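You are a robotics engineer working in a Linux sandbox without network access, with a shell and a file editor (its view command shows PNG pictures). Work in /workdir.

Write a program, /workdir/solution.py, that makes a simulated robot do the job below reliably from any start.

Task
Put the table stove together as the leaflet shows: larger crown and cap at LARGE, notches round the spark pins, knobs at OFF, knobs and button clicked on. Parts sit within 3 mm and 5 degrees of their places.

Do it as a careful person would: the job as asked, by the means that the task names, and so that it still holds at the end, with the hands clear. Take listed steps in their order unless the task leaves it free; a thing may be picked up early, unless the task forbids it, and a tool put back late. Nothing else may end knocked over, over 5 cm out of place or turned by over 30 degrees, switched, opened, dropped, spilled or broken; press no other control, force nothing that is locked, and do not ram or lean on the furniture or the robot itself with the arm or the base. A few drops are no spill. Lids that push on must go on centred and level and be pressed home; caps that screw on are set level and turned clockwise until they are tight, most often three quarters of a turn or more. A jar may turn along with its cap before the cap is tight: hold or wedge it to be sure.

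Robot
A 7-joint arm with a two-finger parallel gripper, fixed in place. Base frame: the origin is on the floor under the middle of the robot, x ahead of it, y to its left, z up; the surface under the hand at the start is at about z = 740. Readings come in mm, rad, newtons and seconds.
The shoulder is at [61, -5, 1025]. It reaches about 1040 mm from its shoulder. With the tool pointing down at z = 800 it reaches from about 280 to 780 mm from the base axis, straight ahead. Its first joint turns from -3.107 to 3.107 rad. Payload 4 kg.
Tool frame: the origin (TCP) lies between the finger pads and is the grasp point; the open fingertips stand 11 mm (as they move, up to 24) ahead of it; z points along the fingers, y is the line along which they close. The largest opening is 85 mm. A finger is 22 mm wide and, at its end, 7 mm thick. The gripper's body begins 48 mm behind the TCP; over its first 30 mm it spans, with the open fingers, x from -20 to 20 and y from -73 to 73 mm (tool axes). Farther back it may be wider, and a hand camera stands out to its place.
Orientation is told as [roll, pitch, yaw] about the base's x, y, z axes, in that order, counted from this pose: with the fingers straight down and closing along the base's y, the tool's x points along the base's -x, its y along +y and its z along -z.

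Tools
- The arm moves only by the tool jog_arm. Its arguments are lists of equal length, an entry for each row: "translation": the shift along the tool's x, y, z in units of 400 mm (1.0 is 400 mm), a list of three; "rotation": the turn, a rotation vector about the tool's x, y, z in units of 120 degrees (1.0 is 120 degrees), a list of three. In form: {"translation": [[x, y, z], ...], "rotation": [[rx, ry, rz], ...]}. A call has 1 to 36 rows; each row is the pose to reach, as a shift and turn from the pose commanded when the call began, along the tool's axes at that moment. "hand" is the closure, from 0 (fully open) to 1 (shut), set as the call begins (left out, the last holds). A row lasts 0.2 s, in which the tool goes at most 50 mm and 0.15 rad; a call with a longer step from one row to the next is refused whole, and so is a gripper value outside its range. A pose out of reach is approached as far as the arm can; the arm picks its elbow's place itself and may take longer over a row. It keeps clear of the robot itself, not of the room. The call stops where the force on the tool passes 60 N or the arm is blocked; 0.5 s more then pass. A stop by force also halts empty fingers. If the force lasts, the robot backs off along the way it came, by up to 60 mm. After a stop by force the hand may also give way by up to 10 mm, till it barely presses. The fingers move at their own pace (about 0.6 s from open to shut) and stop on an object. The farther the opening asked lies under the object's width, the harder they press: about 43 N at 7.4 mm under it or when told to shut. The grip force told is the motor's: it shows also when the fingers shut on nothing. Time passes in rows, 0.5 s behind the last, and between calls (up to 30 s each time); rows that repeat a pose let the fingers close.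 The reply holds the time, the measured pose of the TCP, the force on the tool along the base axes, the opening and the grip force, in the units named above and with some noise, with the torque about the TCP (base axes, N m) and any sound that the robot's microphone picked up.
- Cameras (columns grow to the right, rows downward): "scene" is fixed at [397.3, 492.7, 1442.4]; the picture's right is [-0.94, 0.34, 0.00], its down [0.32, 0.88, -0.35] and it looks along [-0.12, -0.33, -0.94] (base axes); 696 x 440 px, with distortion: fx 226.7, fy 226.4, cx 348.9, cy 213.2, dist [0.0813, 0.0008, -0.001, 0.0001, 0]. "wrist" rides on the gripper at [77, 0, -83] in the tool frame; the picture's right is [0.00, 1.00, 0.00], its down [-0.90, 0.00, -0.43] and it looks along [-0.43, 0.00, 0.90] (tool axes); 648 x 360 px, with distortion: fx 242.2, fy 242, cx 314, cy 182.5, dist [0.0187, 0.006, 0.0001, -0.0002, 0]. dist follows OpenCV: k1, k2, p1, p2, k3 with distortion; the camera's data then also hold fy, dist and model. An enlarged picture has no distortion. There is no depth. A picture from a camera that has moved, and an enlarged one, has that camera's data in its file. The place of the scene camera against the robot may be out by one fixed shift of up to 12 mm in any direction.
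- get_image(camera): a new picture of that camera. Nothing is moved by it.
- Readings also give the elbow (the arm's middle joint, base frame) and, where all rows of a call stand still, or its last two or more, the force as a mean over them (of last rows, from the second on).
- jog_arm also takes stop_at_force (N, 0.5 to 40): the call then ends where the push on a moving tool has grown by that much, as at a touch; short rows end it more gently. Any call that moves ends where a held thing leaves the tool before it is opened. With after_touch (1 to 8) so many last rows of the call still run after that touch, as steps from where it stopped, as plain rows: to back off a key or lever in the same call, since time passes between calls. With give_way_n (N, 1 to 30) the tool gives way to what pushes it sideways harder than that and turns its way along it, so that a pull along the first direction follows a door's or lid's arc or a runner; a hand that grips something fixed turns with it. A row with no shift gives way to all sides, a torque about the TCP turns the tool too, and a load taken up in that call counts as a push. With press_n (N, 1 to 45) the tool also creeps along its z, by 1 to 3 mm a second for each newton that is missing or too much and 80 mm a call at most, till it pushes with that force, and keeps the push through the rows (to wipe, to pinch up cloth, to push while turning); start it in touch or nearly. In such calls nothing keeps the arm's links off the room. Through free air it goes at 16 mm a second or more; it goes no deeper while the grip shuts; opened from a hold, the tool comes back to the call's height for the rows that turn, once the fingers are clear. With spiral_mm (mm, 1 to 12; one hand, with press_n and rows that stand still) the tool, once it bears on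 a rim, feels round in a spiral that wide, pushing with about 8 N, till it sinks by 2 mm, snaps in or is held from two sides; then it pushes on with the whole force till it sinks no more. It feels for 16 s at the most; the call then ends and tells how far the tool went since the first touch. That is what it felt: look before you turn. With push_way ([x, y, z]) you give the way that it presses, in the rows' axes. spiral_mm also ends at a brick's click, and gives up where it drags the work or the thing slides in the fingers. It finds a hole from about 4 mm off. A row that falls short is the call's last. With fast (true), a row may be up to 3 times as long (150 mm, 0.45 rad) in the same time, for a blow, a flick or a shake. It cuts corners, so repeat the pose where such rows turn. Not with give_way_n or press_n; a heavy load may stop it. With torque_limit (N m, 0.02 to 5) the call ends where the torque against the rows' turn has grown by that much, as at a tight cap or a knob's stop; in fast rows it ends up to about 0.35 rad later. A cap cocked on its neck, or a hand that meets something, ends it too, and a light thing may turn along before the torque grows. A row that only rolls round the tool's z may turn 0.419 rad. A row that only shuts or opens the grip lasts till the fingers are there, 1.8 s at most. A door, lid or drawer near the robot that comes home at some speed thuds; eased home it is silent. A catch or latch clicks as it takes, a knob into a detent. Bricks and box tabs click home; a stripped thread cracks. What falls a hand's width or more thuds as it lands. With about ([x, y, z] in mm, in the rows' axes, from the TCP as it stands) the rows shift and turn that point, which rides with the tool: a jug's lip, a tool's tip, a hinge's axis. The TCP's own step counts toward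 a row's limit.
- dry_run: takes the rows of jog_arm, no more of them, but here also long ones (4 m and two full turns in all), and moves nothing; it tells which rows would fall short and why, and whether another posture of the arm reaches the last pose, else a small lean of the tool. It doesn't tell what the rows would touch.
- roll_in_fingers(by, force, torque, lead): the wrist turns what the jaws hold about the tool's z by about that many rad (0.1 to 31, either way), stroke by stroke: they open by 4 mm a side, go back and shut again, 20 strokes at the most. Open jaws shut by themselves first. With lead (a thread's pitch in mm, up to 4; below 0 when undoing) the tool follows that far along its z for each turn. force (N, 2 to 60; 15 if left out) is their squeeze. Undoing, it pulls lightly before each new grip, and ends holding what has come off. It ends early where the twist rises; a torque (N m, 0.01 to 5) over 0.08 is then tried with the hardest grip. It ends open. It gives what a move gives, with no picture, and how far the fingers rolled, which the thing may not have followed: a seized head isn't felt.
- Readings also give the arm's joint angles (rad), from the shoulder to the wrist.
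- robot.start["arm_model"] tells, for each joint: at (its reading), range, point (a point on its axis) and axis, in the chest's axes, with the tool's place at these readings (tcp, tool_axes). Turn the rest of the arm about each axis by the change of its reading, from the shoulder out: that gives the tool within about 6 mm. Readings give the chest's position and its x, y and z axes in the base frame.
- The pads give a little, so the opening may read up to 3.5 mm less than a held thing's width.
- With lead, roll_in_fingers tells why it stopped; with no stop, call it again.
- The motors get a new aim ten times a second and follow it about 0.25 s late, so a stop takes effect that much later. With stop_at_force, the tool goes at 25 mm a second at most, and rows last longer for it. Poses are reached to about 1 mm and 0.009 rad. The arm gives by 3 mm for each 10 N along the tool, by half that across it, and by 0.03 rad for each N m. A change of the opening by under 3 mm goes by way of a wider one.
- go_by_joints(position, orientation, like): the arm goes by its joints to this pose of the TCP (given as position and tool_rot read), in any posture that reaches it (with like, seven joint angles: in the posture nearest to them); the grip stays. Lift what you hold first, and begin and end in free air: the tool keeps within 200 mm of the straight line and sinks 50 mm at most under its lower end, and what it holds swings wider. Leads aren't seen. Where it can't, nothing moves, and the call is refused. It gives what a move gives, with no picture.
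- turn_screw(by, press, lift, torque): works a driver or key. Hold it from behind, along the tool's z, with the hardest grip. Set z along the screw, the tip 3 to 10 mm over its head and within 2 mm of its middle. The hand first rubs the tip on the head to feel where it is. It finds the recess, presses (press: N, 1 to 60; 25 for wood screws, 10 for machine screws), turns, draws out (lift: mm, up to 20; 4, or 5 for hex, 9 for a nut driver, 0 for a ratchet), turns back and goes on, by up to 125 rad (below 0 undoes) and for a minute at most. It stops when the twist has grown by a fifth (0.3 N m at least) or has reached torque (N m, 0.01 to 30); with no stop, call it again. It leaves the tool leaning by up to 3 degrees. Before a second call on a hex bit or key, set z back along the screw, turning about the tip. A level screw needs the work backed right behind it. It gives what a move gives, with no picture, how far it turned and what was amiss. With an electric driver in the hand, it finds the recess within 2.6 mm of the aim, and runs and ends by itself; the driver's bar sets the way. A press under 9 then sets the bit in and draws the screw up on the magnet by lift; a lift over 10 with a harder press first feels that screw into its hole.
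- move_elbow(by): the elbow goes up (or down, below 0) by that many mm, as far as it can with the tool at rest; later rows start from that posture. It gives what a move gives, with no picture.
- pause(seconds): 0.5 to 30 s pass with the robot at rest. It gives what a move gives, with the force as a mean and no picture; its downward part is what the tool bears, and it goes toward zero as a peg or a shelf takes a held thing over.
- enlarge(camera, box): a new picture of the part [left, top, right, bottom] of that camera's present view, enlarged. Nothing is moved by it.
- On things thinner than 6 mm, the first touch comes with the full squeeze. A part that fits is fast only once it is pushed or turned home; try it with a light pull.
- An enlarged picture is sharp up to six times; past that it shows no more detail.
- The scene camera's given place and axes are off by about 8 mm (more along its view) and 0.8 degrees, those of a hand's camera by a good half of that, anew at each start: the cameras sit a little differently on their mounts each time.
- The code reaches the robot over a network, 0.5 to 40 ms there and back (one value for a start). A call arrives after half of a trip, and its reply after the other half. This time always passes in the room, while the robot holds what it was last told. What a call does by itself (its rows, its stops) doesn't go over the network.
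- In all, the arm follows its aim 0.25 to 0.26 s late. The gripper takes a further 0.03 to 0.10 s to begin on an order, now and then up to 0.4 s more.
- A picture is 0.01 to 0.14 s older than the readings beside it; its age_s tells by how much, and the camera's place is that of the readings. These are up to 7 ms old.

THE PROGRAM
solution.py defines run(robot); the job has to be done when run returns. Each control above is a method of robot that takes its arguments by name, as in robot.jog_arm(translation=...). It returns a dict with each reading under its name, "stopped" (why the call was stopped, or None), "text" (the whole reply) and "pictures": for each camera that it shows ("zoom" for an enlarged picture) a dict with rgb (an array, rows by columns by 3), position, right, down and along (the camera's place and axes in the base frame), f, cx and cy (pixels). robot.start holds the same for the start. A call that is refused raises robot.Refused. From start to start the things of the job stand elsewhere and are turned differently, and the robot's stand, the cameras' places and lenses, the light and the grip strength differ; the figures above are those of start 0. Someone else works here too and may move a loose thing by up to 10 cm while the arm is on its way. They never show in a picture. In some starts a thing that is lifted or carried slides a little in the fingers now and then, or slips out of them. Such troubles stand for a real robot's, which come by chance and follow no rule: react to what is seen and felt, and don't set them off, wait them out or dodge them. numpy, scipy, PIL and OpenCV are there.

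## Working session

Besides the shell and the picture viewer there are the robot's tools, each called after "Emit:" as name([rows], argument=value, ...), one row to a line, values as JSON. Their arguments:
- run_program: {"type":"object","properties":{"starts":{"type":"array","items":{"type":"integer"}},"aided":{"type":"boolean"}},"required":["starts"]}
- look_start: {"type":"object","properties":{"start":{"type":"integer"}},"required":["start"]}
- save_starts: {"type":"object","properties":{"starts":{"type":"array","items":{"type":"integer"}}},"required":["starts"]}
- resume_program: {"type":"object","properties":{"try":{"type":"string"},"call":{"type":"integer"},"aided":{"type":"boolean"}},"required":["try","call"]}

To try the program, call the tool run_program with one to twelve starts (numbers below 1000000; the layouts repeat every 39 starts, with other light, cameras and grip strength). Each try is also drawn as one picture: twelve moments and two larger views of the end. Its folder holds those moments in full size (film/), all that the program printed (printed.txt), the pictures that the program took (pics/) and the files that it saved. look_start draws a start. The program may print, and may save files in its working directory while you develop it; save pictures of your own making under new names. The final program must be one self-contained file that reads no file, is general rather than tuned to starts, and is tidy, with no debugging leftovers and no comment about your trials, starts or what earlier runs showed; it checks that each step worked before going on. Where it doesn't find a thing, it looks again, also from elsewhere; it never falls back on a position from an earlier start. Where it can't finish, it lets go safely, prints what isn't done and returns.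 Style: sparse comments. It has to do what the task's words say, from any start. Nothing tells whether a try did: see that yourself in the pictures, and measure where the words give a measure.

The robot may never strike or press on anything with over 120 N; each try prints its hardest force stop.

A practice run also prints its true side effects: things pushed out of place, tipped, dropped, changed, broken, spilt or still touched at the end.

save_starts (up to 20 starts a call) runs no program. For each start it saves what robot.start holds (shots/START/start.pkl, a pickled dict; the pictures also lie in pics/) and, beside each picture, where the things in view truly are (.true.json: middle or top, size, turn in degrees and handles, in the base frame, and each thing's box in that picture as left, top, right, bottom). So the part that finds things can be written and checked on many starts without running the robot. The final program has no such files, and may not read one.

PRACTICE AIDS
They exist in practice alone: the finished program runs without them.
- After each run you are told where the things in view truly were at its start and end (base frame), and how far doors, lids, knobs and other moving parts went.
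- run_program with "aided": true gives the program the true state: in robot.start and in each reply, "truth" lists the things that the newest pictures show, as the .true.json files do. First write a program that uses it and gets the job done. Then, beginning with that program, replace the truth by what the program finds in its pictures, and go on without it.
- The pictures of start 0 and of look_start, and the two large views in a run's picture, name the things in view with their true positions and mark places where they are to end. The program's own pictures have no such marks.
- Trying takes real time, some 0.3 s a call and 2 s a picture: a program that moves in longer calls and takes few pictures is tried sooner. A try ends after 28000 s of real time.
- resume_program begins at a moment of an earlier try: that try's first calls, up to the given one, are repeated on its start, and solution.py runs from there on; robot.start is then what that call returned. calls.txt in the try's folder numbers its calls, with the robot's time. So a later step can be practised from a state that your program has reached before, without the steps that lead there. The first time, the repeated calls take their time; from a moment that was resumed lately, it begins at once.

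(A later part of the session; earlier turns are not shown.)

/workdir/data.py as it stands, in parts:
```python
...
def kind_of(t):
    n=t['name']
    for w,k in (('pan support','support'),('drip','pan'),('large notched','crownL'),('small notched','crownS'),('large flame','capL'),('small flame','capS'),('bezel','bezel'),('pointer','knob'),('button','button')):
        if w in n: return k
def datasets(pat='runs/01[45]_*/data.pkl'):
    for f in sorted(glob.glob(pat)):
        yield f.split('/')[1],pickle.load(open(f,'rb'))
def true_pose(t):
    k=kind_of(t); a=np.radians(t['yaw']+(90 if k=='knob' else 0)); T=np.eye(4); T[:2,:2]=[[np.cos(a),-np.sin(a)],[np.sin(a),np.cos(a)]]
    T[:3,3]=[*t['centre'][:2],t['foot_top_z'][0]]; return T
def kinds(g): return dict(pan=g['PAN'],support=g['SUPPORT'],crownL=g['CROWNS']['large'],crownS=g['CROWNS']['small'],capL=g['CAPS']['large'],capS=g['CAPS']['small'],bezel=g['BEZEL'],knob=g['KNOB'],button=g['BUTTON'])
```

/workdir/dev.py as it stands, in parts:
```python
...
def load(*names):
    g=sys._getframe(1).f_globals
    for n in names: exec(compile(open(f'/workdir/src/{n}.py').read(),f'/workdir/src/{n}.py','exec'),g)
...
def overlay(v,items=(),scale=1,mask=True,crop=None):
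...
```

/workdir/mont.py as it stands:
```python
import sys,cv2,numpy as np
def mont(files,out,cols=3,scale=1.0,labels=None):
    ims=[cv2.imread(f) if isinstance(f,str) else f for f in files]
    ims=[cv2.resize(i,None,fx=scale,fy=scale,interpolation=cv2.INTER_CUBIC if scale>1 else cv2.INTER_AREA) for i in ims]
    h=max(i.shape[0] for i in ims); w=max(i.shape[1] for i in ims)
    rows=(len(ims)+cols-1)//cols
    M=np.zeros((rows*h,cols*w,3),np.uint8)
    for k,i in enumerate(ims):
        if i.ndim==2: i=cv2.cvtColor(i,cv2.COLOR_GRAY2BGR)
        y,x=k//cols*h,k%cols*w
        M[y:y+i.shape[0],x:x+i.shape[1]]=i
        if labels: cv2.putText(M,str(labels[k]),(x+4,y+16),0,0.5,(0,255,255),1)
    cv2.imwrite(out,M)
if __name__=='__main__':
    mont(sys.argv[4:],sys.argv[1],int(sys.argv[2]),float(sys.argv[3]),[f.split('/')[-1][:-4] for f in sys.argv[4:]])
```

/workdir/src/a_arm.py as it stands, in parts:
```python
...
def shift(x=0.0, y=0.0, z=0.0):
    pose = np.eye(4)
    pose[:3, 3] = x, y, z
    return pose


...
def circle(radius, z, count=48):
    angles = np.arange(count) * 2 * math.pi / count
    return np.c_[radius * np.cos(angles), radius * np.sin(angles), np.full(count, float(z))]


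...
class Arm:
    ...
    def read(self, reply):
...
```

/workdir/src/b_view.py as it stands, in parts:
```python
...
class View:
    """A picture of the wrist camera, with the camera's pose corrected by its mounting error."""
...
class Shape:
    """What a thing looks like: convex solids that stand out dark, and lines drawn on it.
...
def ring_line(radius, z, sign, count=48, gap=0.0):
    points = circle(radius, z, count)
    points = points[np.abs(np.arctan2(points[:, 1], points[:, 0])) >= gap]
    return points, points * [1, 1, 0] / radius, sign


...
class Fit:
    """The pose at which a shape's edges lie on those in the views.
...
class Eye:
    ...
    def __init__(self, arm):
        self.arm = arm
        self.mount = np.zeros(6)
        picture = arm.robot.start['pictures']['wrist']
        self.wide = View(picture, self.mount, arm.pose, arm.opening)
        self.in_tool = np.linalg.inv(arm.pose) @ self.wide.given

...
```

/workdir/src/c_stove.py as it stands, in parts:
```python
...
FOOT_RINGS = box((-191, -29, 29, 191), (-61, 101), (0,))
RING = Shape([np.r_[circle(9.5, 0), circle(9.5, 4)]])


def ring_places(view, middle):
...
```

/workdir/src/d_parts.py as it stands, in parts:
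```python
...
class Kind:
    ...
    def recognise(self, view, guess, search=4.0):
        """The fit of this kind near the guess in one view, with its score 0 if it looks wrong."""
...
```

```bash
cd /workdir; cat dev.py data.py; ls runs; cat runs/015_*/printed.txt | head -80; cat shots/0/*.true.json 2>/dev/null | head -50; ls shots/0 shots/0/pics
```

```text
import json,pickle,glob,sys,os
def load(*names):
    g=sys._getframe(1).f_globals
    for n in names: exec(compile(open(f'/workdir/src/{n}.py').read(),f'/workdir/src/{n}.py','exec'),g)
import numpy as np, cv2
from mont import mont
np.set_printoptions(precision=2,suppress=True,linewidth=190)
def picfile(f):
    p=json.load(open(f[:-4]+'.json')); p['rgb']=cv2.imread(f)[...,::-1].copy(); return p
def overlay(v,items=(),scale=1,mask=True,crop=None):
    im=v.rgb[...,::-1].copy()
    if mask:
        e=v.clear!=cv2.erode(v.clear,np.ones((2,2))); im[e]=(255,120,0)
    im=cv2.resize(im,None,fx=scale,fy=scale,interpolation=cv2.INTER_CUBIC)
    for k,(sh,pose,*lab) in enumerate(items):
        col=[(0,255,0),(0,0,255),(255,0,255),(255,255,0),(0,255,255)][k%5]
        px=sh.edges(v,pose)[1]
        for u in px: cv2.circle(im,tuple(((u+.5)*scale*16-8).astype(int).tolist()),9,col,-1,cv2.LINE_AA,4)
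        if lab and len(px): cv2.putText(im,str(lab[0]),tuple((px.min(0)*scale).astype(int).tolist()),0,0.45,col,1)
    return im
from dev import *
def kind_of(t):
    n=t['name']
    for w,k in (('pan support','support'),('drip','pan'),('large notched','crownL'),('small notched','crownS'),('large flame','capL'),('small flame','capS'),('bezel','bezel'),('pointer','knob'),('button','button')):
        if w in n: return k
def datasets(pat='runs/01[45]_*/data.pkl'):
    for f in sorted(glob.glob(pat)):
        yield f.split('/')[1],pickle.load(open(f,'rb'))
def true_pose(t):
    k=kind_of(t); a=np.radians(t['yaw']+(90 if k=='knob' else 0)); T=np.eye(4); T[:2,:2]=[[np.cos(a),-np.sin(a)],[np.sin(a),np.cos(a)]]
    T[:3,3]=[*t['centre'][:2],t['foot_top_z'][0]]; return T
def kinds(g): return dict(pan=g['PAN'],support=g['SUPPORT'],crownL=g['CROWNS']['large'],crownS=g['CROWNS']['small'],capL=g['CAPS']['large'],capS=g['CAPS']['small'],bezel=g['BEZEL'],knob=g['KNOB'],button=g['BUTTON'])
002_start1
004_start0
005_start0
006_start0
007_start0
008_start0
008_start22
008_start37
008_start6
009_start0
010_start0
011_start0
012_start0
013_start16
013_start22
014_start1
014_start11
014_start16
014_start22
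014_start24
014_start37
015_start10
015_start24
015_start25
015_start34
015_start37
015_start6
first 0.45 9 True
mount [ 0.402  5.434 -5.713  0.     0.001  0.005] [411.08 135.98 794.49] -89.0
cpu 3.292492272
first 0.45 7 True
mount [  0.196  -1.392 -15.216  -0.005   0.007  -0.005] [585.29 129.5  794.77] -88.67
cpu 3.449300131
first 0.45 10 True
mount [ 2.68  -1.651 -4.739  0.002  0.004 -0.003] [413.05 -23.53 793.95] -91.93
cpu 3.456384466
first 0.45 11 True
mount [-4.147 -6.192  7.346  0.001  0.005  0.   ] [459.64 -19.07 794.63] -89.96
cpu 3.635154534
first 0.45 12 True
mount [-4.173  0.35   2.048  0.004  0.002 -0.005] [415.71  30.54 794.77] -88.8
cpu 3.479378695
first 0.45 10 True
mount [ 1.487 -0.962  3.648  0.003  0.001 -0.001] [409.89 382.05 794.89] -45.05
cpu 3.399181592
shots/0:
pics
start.pkl

shots/0/pics:
000_scene.json
000_scene.png
000_scene.true.json
000_wrist.json
000_wrist.png
000_wrist.true.json
```

View /workdir/start0/pics/000_scene.png

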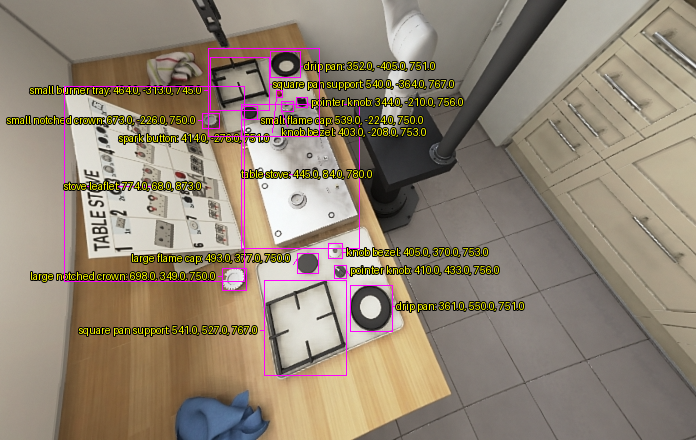

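```bash
cd /workdir; python3 -c "
import json
for t in json.load(open('shots/0/pics/000_scene.true.json')) if isinstance(json.load(open('shots/0/pics/000_scene.true.json')),list) else json.load(open('shots/0/pics/000_scene.true.json')).items(): print(t)
"; cat tab2.py; cat t6.py | head -60; cat runs/012_start0/printed.txt | head -120
```

```text
('time_s', 0.0)
('things', [{'name': 'table stove', 'centre': [445.0, 84.0, 780.0], 'size': [440.0, 280.0, 80.0], 'yaw': -89.0, 'tilt': 0, 'foot_top_z': [740.0, 820.0], 'box': [241, 104, 359, 248]}, {'name': 'drip pan', 'centre': [361.0, 550.0, 751.0], 'size': [112.0, 112.0, 14.0], 'yaw': -90.0, 'tilt': 0, 'foot_top_z': [744.0, 758.0], 'box': [350, 285, 392, 331]}, {'name': 'large notched crown', 'centre': [698.0, 349.0, 750.0], 'size': [56.0, 56.0, 20.0], 'yaw': -27.0, 'tilt': 0, 'foot_top_z': [740.0, 760.0], 'box': [222, 268, 246, 290]}, {'name': 'large flame cap', 'centre': [493.0, 377.0, 750.0], 'size': [60.0, 60.0, 12.0], 'yaw': -90.0, 'tilt': 0, 'foot_top_z': [744.0, 755.0], 'box': [297, 253, 318, 273]}, {'name': 'square pan support', 'centre': [541.0, 527.0, 767.0], 'size': [172.0, 172.0, 47.0], 'yaw': -90.0, 'tilt': 0, 'foot_top_z': [744.0, 791.0], 'box': [264, 280, 346, 375]}, {'name': 'knob bezel', 'centre': [405.0, 370.0, 753.0], 'size': [39.0, 41.0, 5.0], 'yaw': -90.0, 'tilt': 0, 'foot_top_z': [751.0, 756.0], 'box': [328, 243, 342, 258]}, {'name': 'drip pan', 'centre': [352.0, -405.0, 751.0], 'size': [112.0, 112.0, 14.0], 'yaw': 39.0, 'tilt': 0, 'foot_top_z': [744.0, 758.0], 'box': [270, 51, 300, 77]}, {'name': 'small notched crown', 'centre': [673.0, -226.0, 750.0], 'size': [48.0, 48.0, 20.0], 'yaw': 169.0, 'tilt': 0, 'foot_top_z': [740.0, 760.0], 'box': [202, 113, 219, 128]}, {'name': 'small flame cap', 'centre': [539.0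, -224.0, 750.0], 'size': [52.0, 52.0, 12.0], 'yaw': -122.0, 'tilt': 0, 'foot_top_z': [744.0, 755.0], 'box': [241, 106, 257, 119]}, {'name': 'square pan support', 'centre': [540.0, -364.0, 767.0], 'size': [172.0, 172.0, 47.0], 'yaw': -89.0, 'tilt': 0, 'foot_top_z': [744.0, 791.0], 'box': [210, 57, 269, 110]}, {'name': 'knob bezel', 'centre': [403.0, -208.0, 753.0], 'size': [39.0, 41.0, 5.0], 'yaw': -89.0, 'tilt': 0, 'foot_top_z': [751.0, 756.0], 'box': [281, 101, 293, 111]}, {'name': 'pointer knob', 'centre': [410.0, 433.0, 756.0], 'size': [33.0, 33.0, 25.0], 'yaw': -148.0, 'tilt': 0, 'foot_top_z': [744.0, 769.0], 'box': [334, 265, 346, 278]}, {'name': 'pointer knob', 'centre': [344.0, -210.0, 756.0], 'size': [33.0, 33.0, 25.0], 'yaw': 75.0, 'tilt': 0, 'foot_top_z': [744.0, 769.0], 'box': [296, 97, 307, 107]}, {'name': 'spark button', 'centre': [414.0, -276.0, 751.0], 'size': [18.0, 18.0, 14.0], 'yaw': 110.0, 'tilt': 0, 'foot_top_z': [744.0, 758.0], 'box': [276, 90, 282, 97]}, {'name': 'small burner tray', 'centre': [464.0, -313.0, 745.0], 'size': [300.0, 350.0, 11.0], 'yaw': -89.0, 'tilt': 0, 'foot_top_z': [740.0, 751.0], 'box': [208, 48, 319, 136]}, {'name': 'stove leaflet', 'centre': [774.0, 68.0, 873.0], 'size': [420.0, 193.0, 265.0], 'yaw': -85.0, 'tilt': 0, 'foot_top_z': [740.0, 1005.0], 'box': [64, 86, 244, 281]}])
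import json,pickle,collections,sys
import numpy as np, cv2
from mont import mont
D=collections.defaultdict(list)
ims=[]
for s in range(39):
    th={}
    for c in ('scene','wrist'):
        for t in json.load(open(f'shots/{s}/pics/000_{c}.true.json'))['things']:
            th[(t['name'],tuple(t['centre']))]=t
    st=[t for t in th.values() if t['name']=='table stove'][0]
    a=np.radians(st['yaw']); Rm=np.array([[np.cos(a),np.sin(a)],[-np.sin(a),np.cos(a)]])
    im=np.full((230,330,3),255,np.uint8)
    def px(p): 
        q=Rm@(np.array(p[:2])-st['centre'][:2]); return (int(165+q[0]/4.2),int(130-q[1]/4.2))
    cv2.circle(im,px([60,0]),int(734/4.2),(200,200,200)); cv2.circle(im,px([60,0]),int(220/4.2),(200,200,200))
    for t in th.values():
        if 'size' not in t: continue
        c=np.array(t['centre'][:2])
        D[t['name']].append((np.hypot(*(c-[60,0])),*(Rm@(c-st['centre'][:2])),t['centre'][2],t['tilt'],s))
        col={'spark button':(0,0,255),'knob bezel':(255,0,0),'pointer knob':(0,150,0)}.get(t['name'],(200,0,200) if 'crown' in t['name'] else (0,0,0))
        if t['size'][0]>150:
            b=np.radians(t['yaw']); u=np.array([np.cos(b),np.sin(b)])*t['size'][0]/2; v=np.array([-np.sin(b),np.cos(b)])*t['size'][1]/2
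            cv2.polylines(im,[np.array([px(c+u*i+v*j) for i,j in((1,1),(1,-1),(-1,-1),(-1,1))])],True,(0,160,200) if 'tray' in t['name'] else col)
        else: cv2.circle(im,px(c),int(t['size'][0]/8.4+.5),col)
    cv2.putText(im,str(s),(3,225),0,0.6,(0,0,0))
    ims.append(im)
mont(ims,'v/m1.png',6)
np.set_printoptions(precision=0,suppress=True)
for k,v in D.items():
    v=np.array(v); print(k,v.min(0)[:5],v.max(0)[:5], 'far',v[np.argsort(-v[:,0])[:3]][:,[0,5]].tolist().__repr__()[:0], v[np.argsort(-v[:,0])[:3],5], 'near',v[np.argsort(v[:,0])[:3],5],'tilted',v[v[:,4]>0,5])
from data import *
load('a_arm','b_view','c_stove','d_parts')
import time,collections
K=kinds(globals()); true=collections.defaultdict(list); false=collections.defaultdict(list); t0=time.time(); nv=0
for name,d in list(datasets())[int(sys.argv[1])::2]:
    st=d['stove']; TH=[t for t in d['truth'] if kind_of(t)]; found=collections.defaultdict(list)
    for i,(tag,p,tool,op) in enumerate(d['rec']):
        if tag!='survey': continue
        v=View(p,d['mount'],tool,op); nv+=1
        mid=np.r_[v.eye[:2],st[2,3]-52]
        for kn,k in K.items():
            for g in k.guesses(v,mid,300,6):
                f=k.recognise(v,g)
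                hit=[j for j,t in enumerate(TH) if kind_of(t)==kn and length(f.pose[:2,3]-t['centre'][:2])<7]
                if hit: found[hit[0]].append(f.score)
                elif f.score>0.4:
                    near=[kind_of(t) for t in TH if length(f.pose[:2,3]-t['centre'][:2])<12]
                    false[kn].append((round(f.score,2),near[0] if near else local(st,f.pose[:3,3])[:2].round().tolist()))
    for j,t in enumerate(TH):
        b=max(found[j],default=-1); true[kind_of(t)].append(round(b,2))
        if b<0.5: print(name,kind_of(t),local(st,t['centre']).round(),found[j])
for k in K: print(k,sorted(true[k]),'\n   false',len(false[k]),sorted(false[k],key=lambda x:-x[0])[:7])
print((time.time()-t0)/nv)
closed {'stopped': 'None', 'position': [402.4, -207.7, 774.6], 'contact_force': [0.0, -0.1, 1.1], 'mean force': [-0.05, -0.04, 0.05], 'opening': 40.5, 'grip_force': 42.9}
lifted {'stopped': 'None', 'position': [402.1, -207.4, 834.2], 'contact_force': [0.6, -0.1, -0.3], 'mean force': [0.14, 0.06, 0.15], 'opening': 40.5, 'grip_force': 42.3}
put {'stopped': 'stopped in row 12: the force on the tool changed by as much ', 'position': [339.0, -27.1, 818.6], 'contact_force': [-0.3, 0.5, 0.6], 'opening': 40.5, 'grip_force': 42.5}
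  rel [-0.2  0.2  0.1]
closed {'stopped': 'None', 'position': [343.2, -209.6, 771.0], 'contact_force': [0.1, -0.3, -0.3], 'mean force': [0.15, 0.13, 0.0], 'opening': 32.2, 'grip_force': 42.7}
lifted {'stopped': 'None', 'position': [344.3, -209.1, 831.1], 'contact_force': [0.1, -0.2, 0.5], 'mean force': [-0.11, -0.24, 0.26], 'opening': 32.2, 'grip_force': 42.5}
put {'stopped': 'stopped in row 6: the force on the tool changed by as much a', 'position': [337.4, -25.0, 837.8], 'contact_force': [0.4, -0.1, 0.3], 'opening': 31.9, 'grip_force': 42.7}
  rel [-1.6  2.6 10.9]
  TRUTH knob bezel [340.0, -27.0, 797.0] 1.0 0 [795.0, 800.0]
  push6 {'stopped': 'stopped in row 4: the force on the tool changed by as much a', 'position': [338.1, -25.1, 837.8], 'contact_force': [0.5, -0.2, 0.6], 'opening': 31.9, 'grip_force': 42.9}
     rel [-0.9  2.5 10.9]
  push10 {'stopped': 'stopped in row 5: the force on the tool changed by as much a', 'position': [338.4, -25.1, 837.8], 'contact_force': [0.1, -1.1, 1.4], 'opening': 31.9, 'grip_force': 42.6}
     rel [-0.6  2.5 10.9]
  push15 {'stopped': 'stopped in row 7: the force on the tool changed by as much a', 'position': [338.1, -25.1, 837.8], 'contact_force': [-0.8, 0.3, 0.9], 'opening': 31.9, 'grip_force': 42.5}
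     rel [-0.9  2.5 10.9]
  push20 {'stopped': 'stopped in row 9: the force on the tool changed by as much a', 'position': [338.0, -25.4, 837.8], 'contact_force': [0.2, 0.4, 1.1], 'opening': 31.9, 'grip_force': 42.7}
     rel [-1.   2.2 10.9]
  push30 {'stopped': 'None', 'position': [339.5, -27.2, 828.5], 'contact_force': [0.4, -6.2, 1.9], 'opening': 31.9, 'grip_force': 42.7}
     rel [0.5 0.4 1.6]
  TRUTH pointer knob [339.0, -27.0, 814.0] -93.0 2 [801.0, 828.0]
pull {'stopped': 'stopped in row 3: the force on the tool changed by as much a', 'position': [339.5, -27.3, 828.6], 'contact_force': [1.7, -2.3, 1.0], 'opening': 31.9, 'grip_force': 42.7}
  TRUTH pointer knob [340.0, -28.0, 814.0] -96.0 0 [801.0, 826.0]
closed {'stopped': 'None', 'position': [413.5, -276.0, 772.8], 'contact_force': [-0.6, -0.5, -0.1], 'mean force': [-0.22, 0.01, -0.09], 'opening': 18.0, 'grip_force': 42.8}
lifted {'stopped': 'None', 'position': [415.3, -276.5, 832.8], 'contact_force': [-0.7, 1.2, -0.9], 'mean force': [-0.11, 0.23, 0.36], 'opening': 18.0, 'grip_force': 42.5}
put {'stopped': 'stopped in row 8: the force on the tool changed by as much a', 'position': [338.9, 81.3, 833.7], 'contact_force': [0.1, 0.0, 0.9], 'opening': 18.0, 'grip_force': 42.7}
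  rel [ 1.7 -1.4  7. ]
  TRUTH spark button [340.0, 81.0, 812.0] 110.0 0 [805.0, 819.0]
  push6 {'stopped': 'stopped in row 5: the force on the tool changed by as much a', 'position': [338.3, 82.2, 832.8], 'contact_force': [-1.2, -0.4, -0.2], 'opening': 18.0, 'grip_force': 42.5}
     rel [ 1.1 -0.5  6.1]
  push10 {'stopped': 'stopped in row 9: the force on the tool changed by as much a', 'position': [337.9, 81.9, 827.8], 'contact_force': [-3.0, 0.2, 1.9], 'opening': 18.0, 'grip_force': 43.1}
     rel [ 0.7 -0.8  1.1]
  push15 {'stopped': 'stopped in row 9: the force on the tool changed by as much a', 'position': [337.2, 81.9, 826.8], 'contact_force': [-2.9, 1.0, 0.9], 'opening': 18.0, 'grip_force': 43.2, 'heard': 'snap'}
     rel [ 0.  -0.8  0.1]
  push20 {'stopped': 'stopped in row 9: the force on the tool changed by as much a', 'position': [338.1, 81.9, 826.5], 'contact_force': [-1.3, 0.8, 0.6], 'opening': 18.0, 'grip_force': 43.0, 'heard': 'pop'}
     rel [ 0.9 -0.8 -0.2]
  push30 {'stopped': 'None', 'position': [338.0, 81.9, 826.4], 'contact_force': [-4.8, -0.8, 24.6], 'opening': 18.0, 'grip_force': 42.3, 'heard': 'snap'}
     rel [ 0.8 -0.8 -0.3]
  TRUTH spark button [339.0, 82.0, 805.0] 111.0 0 [798.0, 812.0]
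pull {'stopped': 'None', 'position': [338.1, 81.9, 826.4], 'contact_force': [-5.0, -0.3, 19.4], 'opening': 18.0, 'grip_force': 42.5}
  TRUTH spark button [339.0, 82.0, 805.0] 111.0 0 [798.0, 812.0]
[ 673. -226.  740.]
closed {'stopped': 'None', 'position': [674.0, -226.7, 772.4], 'contact_force': [0.2, 0.5, -0.3], 'mean force': [0.25, 0.01, 0.09], 'opening': 48.5, 'grip_force': 42.2}
lifted {'stopped': 'None', 'position': [672.1, -227.4, 832.8], 'contact_force': [-0.3, -0.5, 0.1], 'mean force': [-0.01, -0.18, -0.34], 'opening': 48.5, 'grip_force': 42.4}
  TRUTH small notched crown [671.0, -227.0, 810.0] 169.0 0 [800.0, 820.0]
put {'stopped': 'None', 'position': [467.1, -26.6, 835.5], 'contact_force': [0.6, 0.6, 0.7], 'opening': 48.5, 'grip_force': 43.0}
  rel [ 0.1 -0.   0.5]
  TRUTH small notched crown [466.0, -26.0, 813.0] -179.0 0 [803.0, 823.0]
  push6 {'stopped': 'stopped in row 4: the force on the tool changed by as much a', 'position': [467.1, -26.6, 835.5], 'contact_force': [1.7, -0.8, 0.1], 'opening': 48.5, 'grip_force': 42.8}
     rel [ 0.1 -0.   0.5]
  push10 {'stopped': 'stopped in row 7: the force on the tool changed by as much a', 'position': [467.1, -26.6, 835.5], 'contact_force': [1.2, 0.6, 0.7], 'opening': 48.5, 'grip_force': 42.8}
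     rel [ 0.1 -0.   0.5]
  TRUTH small notched crown [466.0, -26.0, 813.0] -179.0 0 [803.0, 823.0]
closed {'stopped': 'None', 'position': [538.9, -223.7, 768.6], 'contact_force': [-0.2, -0.6, -0.2], 'mean force': [-0.1, 0.08, -0.15], 'opening': 51.4, 'grip_force': 41.9}
lifted {'stopped': 'None', 'position': [539.1, -222.8, 827.7], 'contact_force': [0.7, -0.2, -0.8], 'mean force': [0.01, 0.08, -0.96], 'opening': 51.4, 'grip_force': 42.6}
put {'stopped': 'stopped in row 10: the force on the tool changed by as much ', 'position': [465.1, -26.0, 848.2], 'contact_force': [-0.4, -0.4, -0.8], 'opening': 51.4, 'grip_force': 42.4}
  rel [-1.5 -0.1  4.7]
  TRUTH small flame cap [465.0, -26.0, 825.0] -123.0 0 [819.0, 831.0]
  push6 {'stopped': 'stopped in row 5: the force on the tool changed by as much a', 'position': [465.1, -26.8, 848.1], 'contact_force': [-0.2, -0.1, -0.7], 'opening': 51.4, 'grip_force': 42.4}
     rel [-1.5 -0.9  4.6]
  push10 {'stopped': 'stopped in row 6: the force on the tool changed by as much a', 'position': [465.0, -26.8, 848.0], 'contact_force': [0.9, 0.5, 1.3], 'opening': 51.4, 'grip_force': 42.0}
     rel [-1.6 -0.9  4.5]
  TRUTH small flame cap [465.0, -27.0, 825.0] -123.0 0 [819.0, 831.0]
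[465.9919751  -25.89844684 814.6       ] [466.  56. 884.] [465.1, 55.4, 884.0] [0.431, 0.73, -0.236, 1.695, 0.757, 1.358, 0.511]
[339.00448556 -27.68100181 809.6       ] [339.  55. 879.] [339.9, 54.3, 878.7] [0.545, 0.607, -0.29, 2.028, 0.67, 1.257, 0.272]
```

```bash
cd /workdir; cat mont.py; cat > t8.py <<'E'
from data import *
load('a_arm','b_view','c_stove','d_parts')
name,d=list(datasets())[6]
ims=[]
for tag,p,tool,op in d['rec']:
    if tag=='cal' and len(ims)<2 or (tag=='survey' and len(ims)<4): ims.append(p['rgb'][...,::-1])
for tag,p,tool,op in d['rec']:
    if isinstance(tag,tuple) and tag[0]=='side' and kind_of(tag[1]) in('bezel','knob','button','capL') and len(ims)<8: ims.append(p['rgb'][...,::-1])
mont(ims,'v/m1.png',2); print(name)
E
python3 t8.py
```

```text
import sys,cv2,numpy as np
def mont(files,out,cols=3,scale=1.0,labels=None):
    ims=[cv2.imread(f) if isinstance(f,str) else f for f in files]
    ims=[cv2.resize(i,None,fx=scale,fy=scale,interpolation=cv2.INTER_CUBIC if scale>1 else cv2.INTER_AREA) for i in ims]
    h=max(i.shape[0] for i in ims); w=max(i.shape[1] for i in ims)
    rows=(len(ims)+cols-1)//cols
    M=np.zeros((rows*h,cols*w,3),np.uint8)
    for k,i in enumerate(ims):
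        if i.ndim==2: i=cv2.cvtColor(i,cv2.COLOR_GRAY2BGR)
        y,x=k//cols*h,k%cols*w
        M[y:y+i.shape[0],x:x+i.shape[1]]=i
        if labels: cv2.putText(M,str(labels[k]),(x+4,y+16),0,0.5,(0,255,255),1)
    cv2.imwrite(out,M)
if __name__=='__main__':
    mont(sys.argv[4:],sys.argv[1],int(sys.argv[2]),float(sys.argv[3]),[f.split('/')[-1][:-4] for f in sys.argv[4:]])
015_start25
```

View /workdir/v/m1.png

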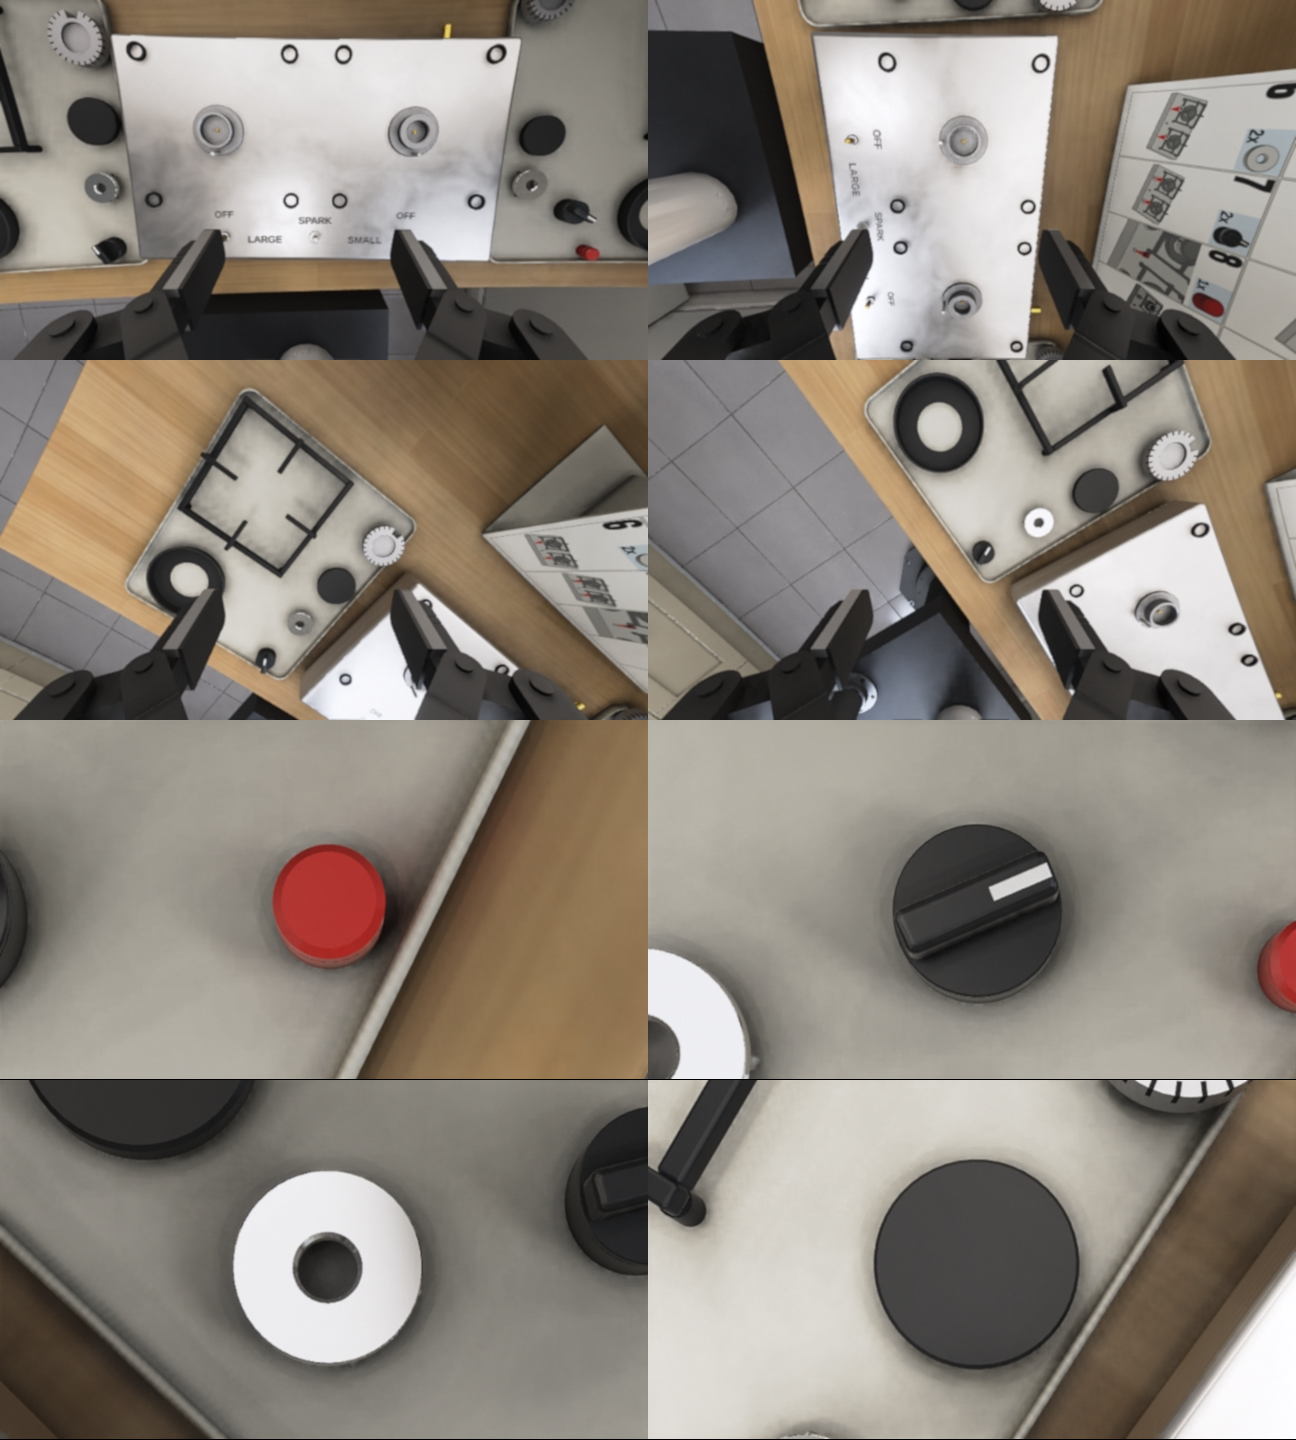

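```bash
cd /workdir; python3 - <<'E'
import re
p='src/b_view.py'; s=open(p).read()
s=s.replace("""        picture = arm.robot.start['pictures']['wrist']
        self.wide""","""        picture = arm.robot.get_image(camera='wrist')['pictures']['wrist']
        self.wide""")
open(p,'w').write(s)

p='src/c_stove.py'; s=open(p).read()
s=s.replace("""RING = Shape([np.r_[circle(9.5, 0), circle(9.5, 4)]])
""","""RING = Shape([np.r_[circle(9.5, 0), circle(9.5, 4)]])
BURNER_X, BURNER_Y, CONTROL_Y = 110.0, 20.0, -107.0
""")
s+='''

def large_side(views, stove):
    """The side of the stove, -1 or 1, on which the burner has the wider bore."""
    def fit(side, radius):
        burner = stove @ shift(side * BURNER_X, BURNER_Y)
        return Fit(Shape(lines=[ring_line(radius, 16, 0)]), burner, views, [0.3, 0.3, 0, 0, 0, 0], 1.0).score
    return max((-1, 1), key=lambda side: fit(side, 15.5) + fit(-side, 11.5))
'''
open(p,'w').write(s)

p='src/b_view.py'; s=open(p).read()
open(p,'w').write(s)
E
cat > t8.py <<'E'
from data import *
load('a_arm','b_view','c_stove','d_parts')
for name,d in datasets():
    views=[View(p,d['mount'],tool,op) for tag,p,tool,op in d['rec'] if tag=='cal']
    st=d['stove']
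    def fit(side, radius):
        burner = st @ shift(side * BURNER_X, BURNER_Y)
        return round(Fit(Shape(lines=[ring_line(radius, 16, 0)]), burner, views, [0.3, 0.3, 0, 0, 0, 0], 1.0).score,2)
    print(name,large_side(views,st),[fit(s,r) for s in(-1,1) for r in (15.5,11.5)])
E
python3 t8.py
cat > t9.py <<'E'
from data import *
load('a_arm','b_view','c_stove','d_parts')
import collections
K=kinds(globals()); S=collections.defaultdict(list)
for name,d in datasets():
    for tag,p,tool,op in d['rec']:
        if not(isinstance(tag,tuple) and tag[0] in('top','side')): continue
        t=tag[1]; v=View(p,d['mount'],tool,op); T=true_pose(t)
        for kn,k in K.items():
            if kn=='support' and kind_of(t)!='support': continue
            G=T.copy(); G[2,3]=d['stove'][2,3]-52 if kn!=kind_of(t) or 1 else T[2,3]
            if kn=='bezel': G[2,3]+=6
            S[kind_of(t),kn].append(k.recognise(v,G).score)
for a in K:
    print(a.ljust(8),' '.join(f"{b}:{min(S[a,b]):.2f}*" if a==b else f"{b}:{max(S[a,b],default=0):.2f}" for b in K))
E
python3 t9.py
```

```text
014_start1 -1 [0.79, 0.46, 0.01, 0.61]
014_start11 -1 [0.72, 0.4, 0.42, 0.82]
014_start16 -1 [0.75, 0.41, 0.04, 0.7]
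014_start22 -1 [0.78, 0.44, 0.0, 0.86]
015_start10 -1 [0.81, 0.38, 0.01, 0.78]
015_start24 -1 [0.84, 0.43, 0.03, 0.71]
015_start25 -1 [0.78, 0.39, 0.01, 0.72]
015_start34 -1 [0.7, 0.37, 0.22, 0.81]
015_start37 -1 [0.81, 0.32, 0.02, 0.8]
015_start6 -1 [0.9, 0.34, 0.06, 0.82]
pan      pan:0.81* support:0.00 crownL:0.14 crownS:0.00 capL:0.00 capS:0.00 bezel:0.20 knob:0.00 button:0.00
support  pan:0.00 support:0.88* crownL:0.00 crownS:0.00 capL:0.00 capS:0.00 bezel:0.12 knob:0.00 button:0.00
crownL   pan:0.12 support:0.00 crownL:0.94* crownS:0.00 capL:0.00 capS:0.00 bezel:0.20 knob:0.00 button:0.00
crownS   pan:0.00 support:0.00 crownL:0.00 crownS:0.93* capL:0.00 capS:0.00 bezel:0.30 knob:0.00 button:0.00
capL     pan:0.00 support:0.00 crownL:0.00 crownS:0.00 capL:0.88* capS:0.20 bezel:0.00 knob:0.00 button:0.00
capS     pan:0.00 support:0.00 crownL:0.00 crownS:0.00 capL:0.46 capS:0.83* bezel:0.15 knob:0.00 button:0.00
bezel    pan:0.04 support:0.00 crownL:0.00 crownS:0.00 capL:0.13 capS:0.19 bezel:0.75* knob:0.16 button:0.00
knob     pan:0.00 support:0.00 crownL:0.15 crownS:0.00 capL:0.13 capS:0.17 bezel:0.34 knob:0.32* button:0.00
button   pan:0.00 support:0.00 crownL:0.08 crownS:0.00 capL:0.04 capS:0.05 bezel:0.16 knob:0.18 button:0.53*
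```

```bash
cd /workdir; cat > t9.py <<'E'
from data import *
load('a_arm','b_view','c_stove','d_parts')
import collections
K=kinds(globals()); S=collections.defaultdict(list); ims=[]
for name,d in datasets():
    for tag,p,tool,op in d['rec']:
        if not(isinstance(tag,tuple) and tag[0] in('top','side')): continue
        t=tag[1]; v=View(p,d['mount'],tool,op); T=true_pose(t); kn=kind_of(t); k=K[kn]
        G=T.copy(); G[2,3]=d['stove'][2,3]-52
        if kn=='bezel': G[2,3]+=6
        f=k.recognise(v,G); S[kn].append(round(f.score,2))
        if f.score<0.82: print(name,kn,tag[0],f.score,T[2,3],f.pose[2,3]); ims.append(overlay(v,[(k.shape,f.pose,kn)]))
for a in K: print(a,sorted(S[a])[:8])
mont(ims[:8],'v/m1.png',2)
E
python3 t9.py
```

```text
014_start1 button top 0.7960707664489746 744.0 742.4839354257955
014_start1 button side 0.8160507758458455 744.0 741.9660597598325
014_start1 bezel top 0.7810027816078879 751.0 752.3853611996799
014_start11 bezel top 0.7840395696235426 751.0 753.2799738854998
014_start11 knob side 0.8096117703419812 744.0 742.9786668602584
014_start11 bezel top 0.7586621660174746 751.0 751.3332001599397
014_start16 bezel top 0.7921727209380178 751.0 749.4353412328959
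014_start22 pan side 0.8095242210796901 744.0 744.0357333681064
014_start22 button side 0.5348016824295272 744.0 743.8187789148675
014_start22 knob top 0.32152671977685754 740.0 741.8090134573143
014_start22 knob side 0.5101292668985375 740.0 739.947786458147
014_start22 bezel top 0.8146795937509248 751.0 752.6505576068691
014_start22 bezel side 0.7723549785036029 751.0 753.8607170838317
015_start24 button top 0.8152360019520817 744.0 742.0866529354312
015_start34 button top 0.7880301989041842 740.0 741.5304657606025
015_start34 button side 0.6489243614139841 740.0 743.4324397267147
015_start34 bezel top 0.7900489460338246 751.0 753.869595259261
015_start37 bezel top 0.7624287171797319 751.0 753.1559963721079
015_start37 bezel side 0.7453030383948124 751.0 753.4258397346656
015_start37 knob top 0.8029612474566464 740.0 739.5499049074542
015_start37 knob side 0.7846870671147885 740.0 739.711839470826
pan [0.81, 0.82, 0.83, 0.84, 0.84, 0.85, 0.89, 0.91]
support [0.88, 0.9, 0.91, 0.94, 0.94, 0.94, 0.95, 0.96]
crownL [0.94, 0.95, 0.95, 0.96, 0.96, 0.96, 0.96, 0.97]
crownS [0.93, 0.94, 0.95, 0.96, 0.96, 0.96, 0.96, 0.96]
capL [0.88, 0.89, 0.91, 0.92, 0.95, 0.97, 0.98, 0.99]
capS [0.83, 0.84, 0.87, 0.89, 0.89, 0.93, 0.94, 0.97]
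bezel [0.75, 0.76, 0.76, 0.77, 0.78, 0.78, 0.79, 0.79]
knob [0.32, 0.51, 0.78, 0.8, 0.81, 0.86, 0.87, 0.89]
button [0.53, 0.65, 0.79, 0.8, 0.82, 0.82, 0.85, 0.86]
```

View /workdir/v/m1.png

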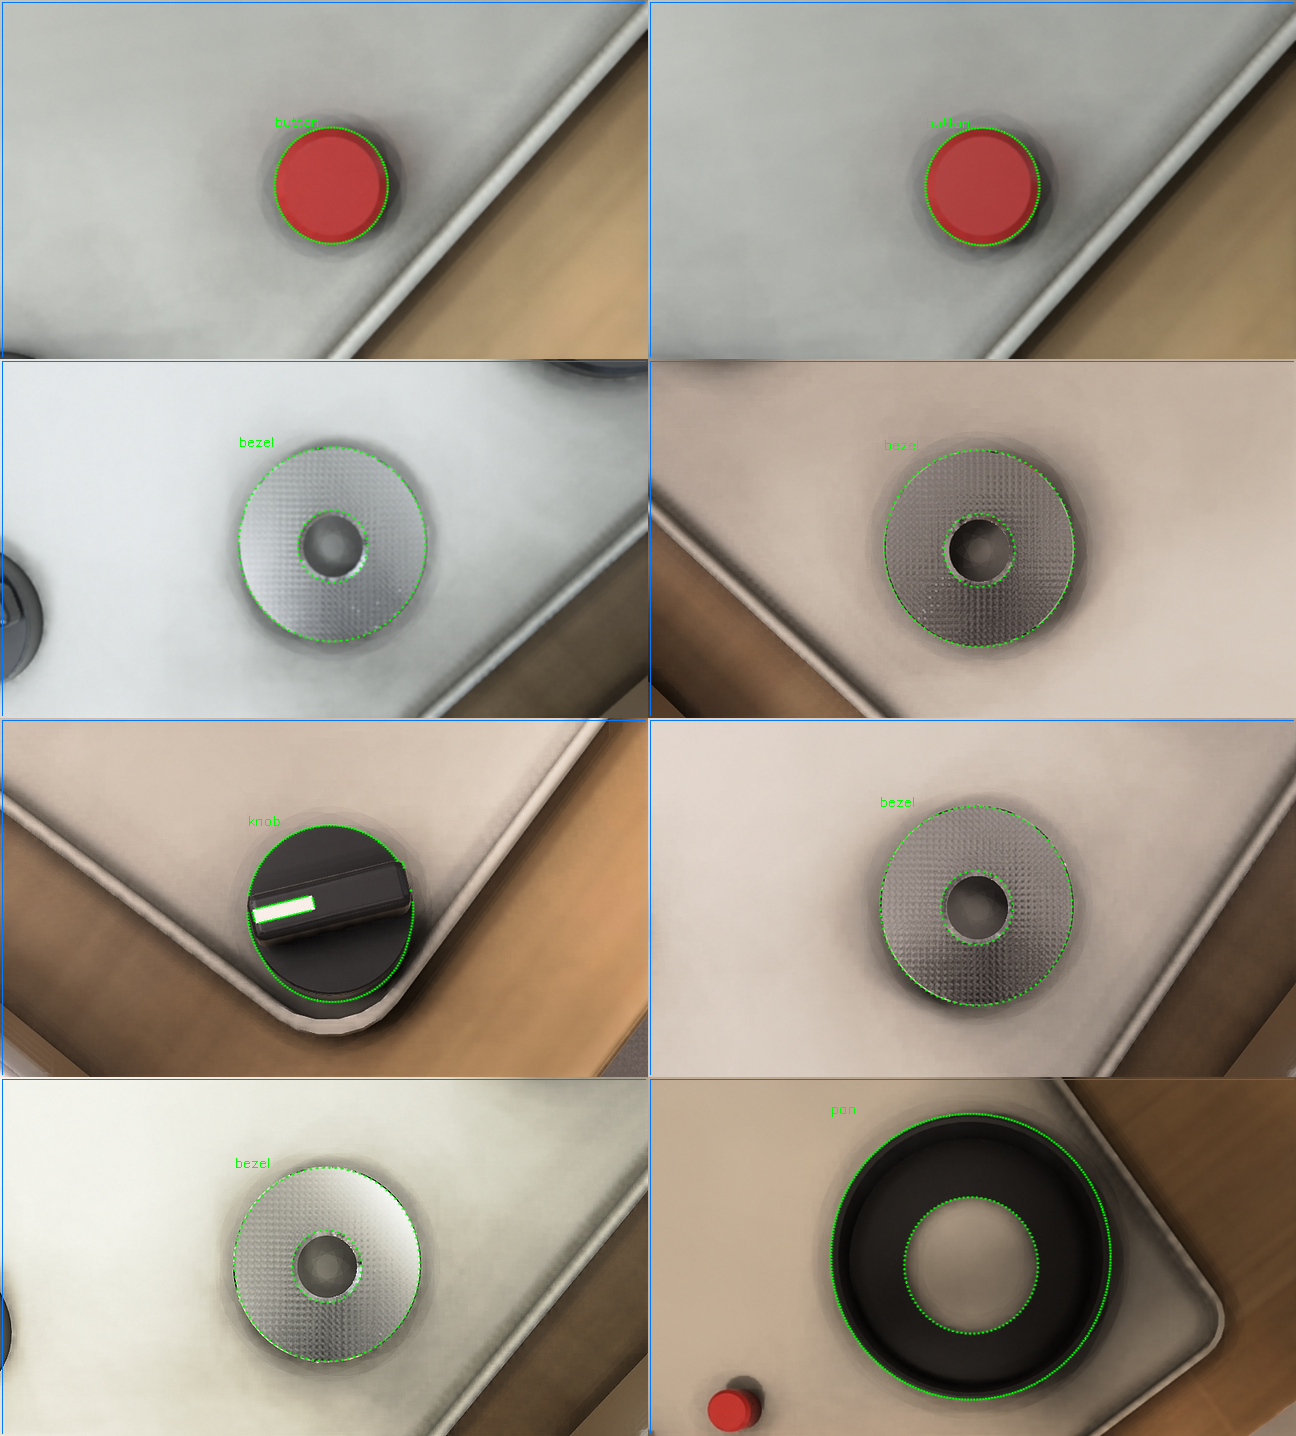

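```bash
cd /workdir; sed -i 's/f.score<0.82/f.score<0.7/' t9.py; python3 t9.py >/dev/null
```

```text
(no output)
```

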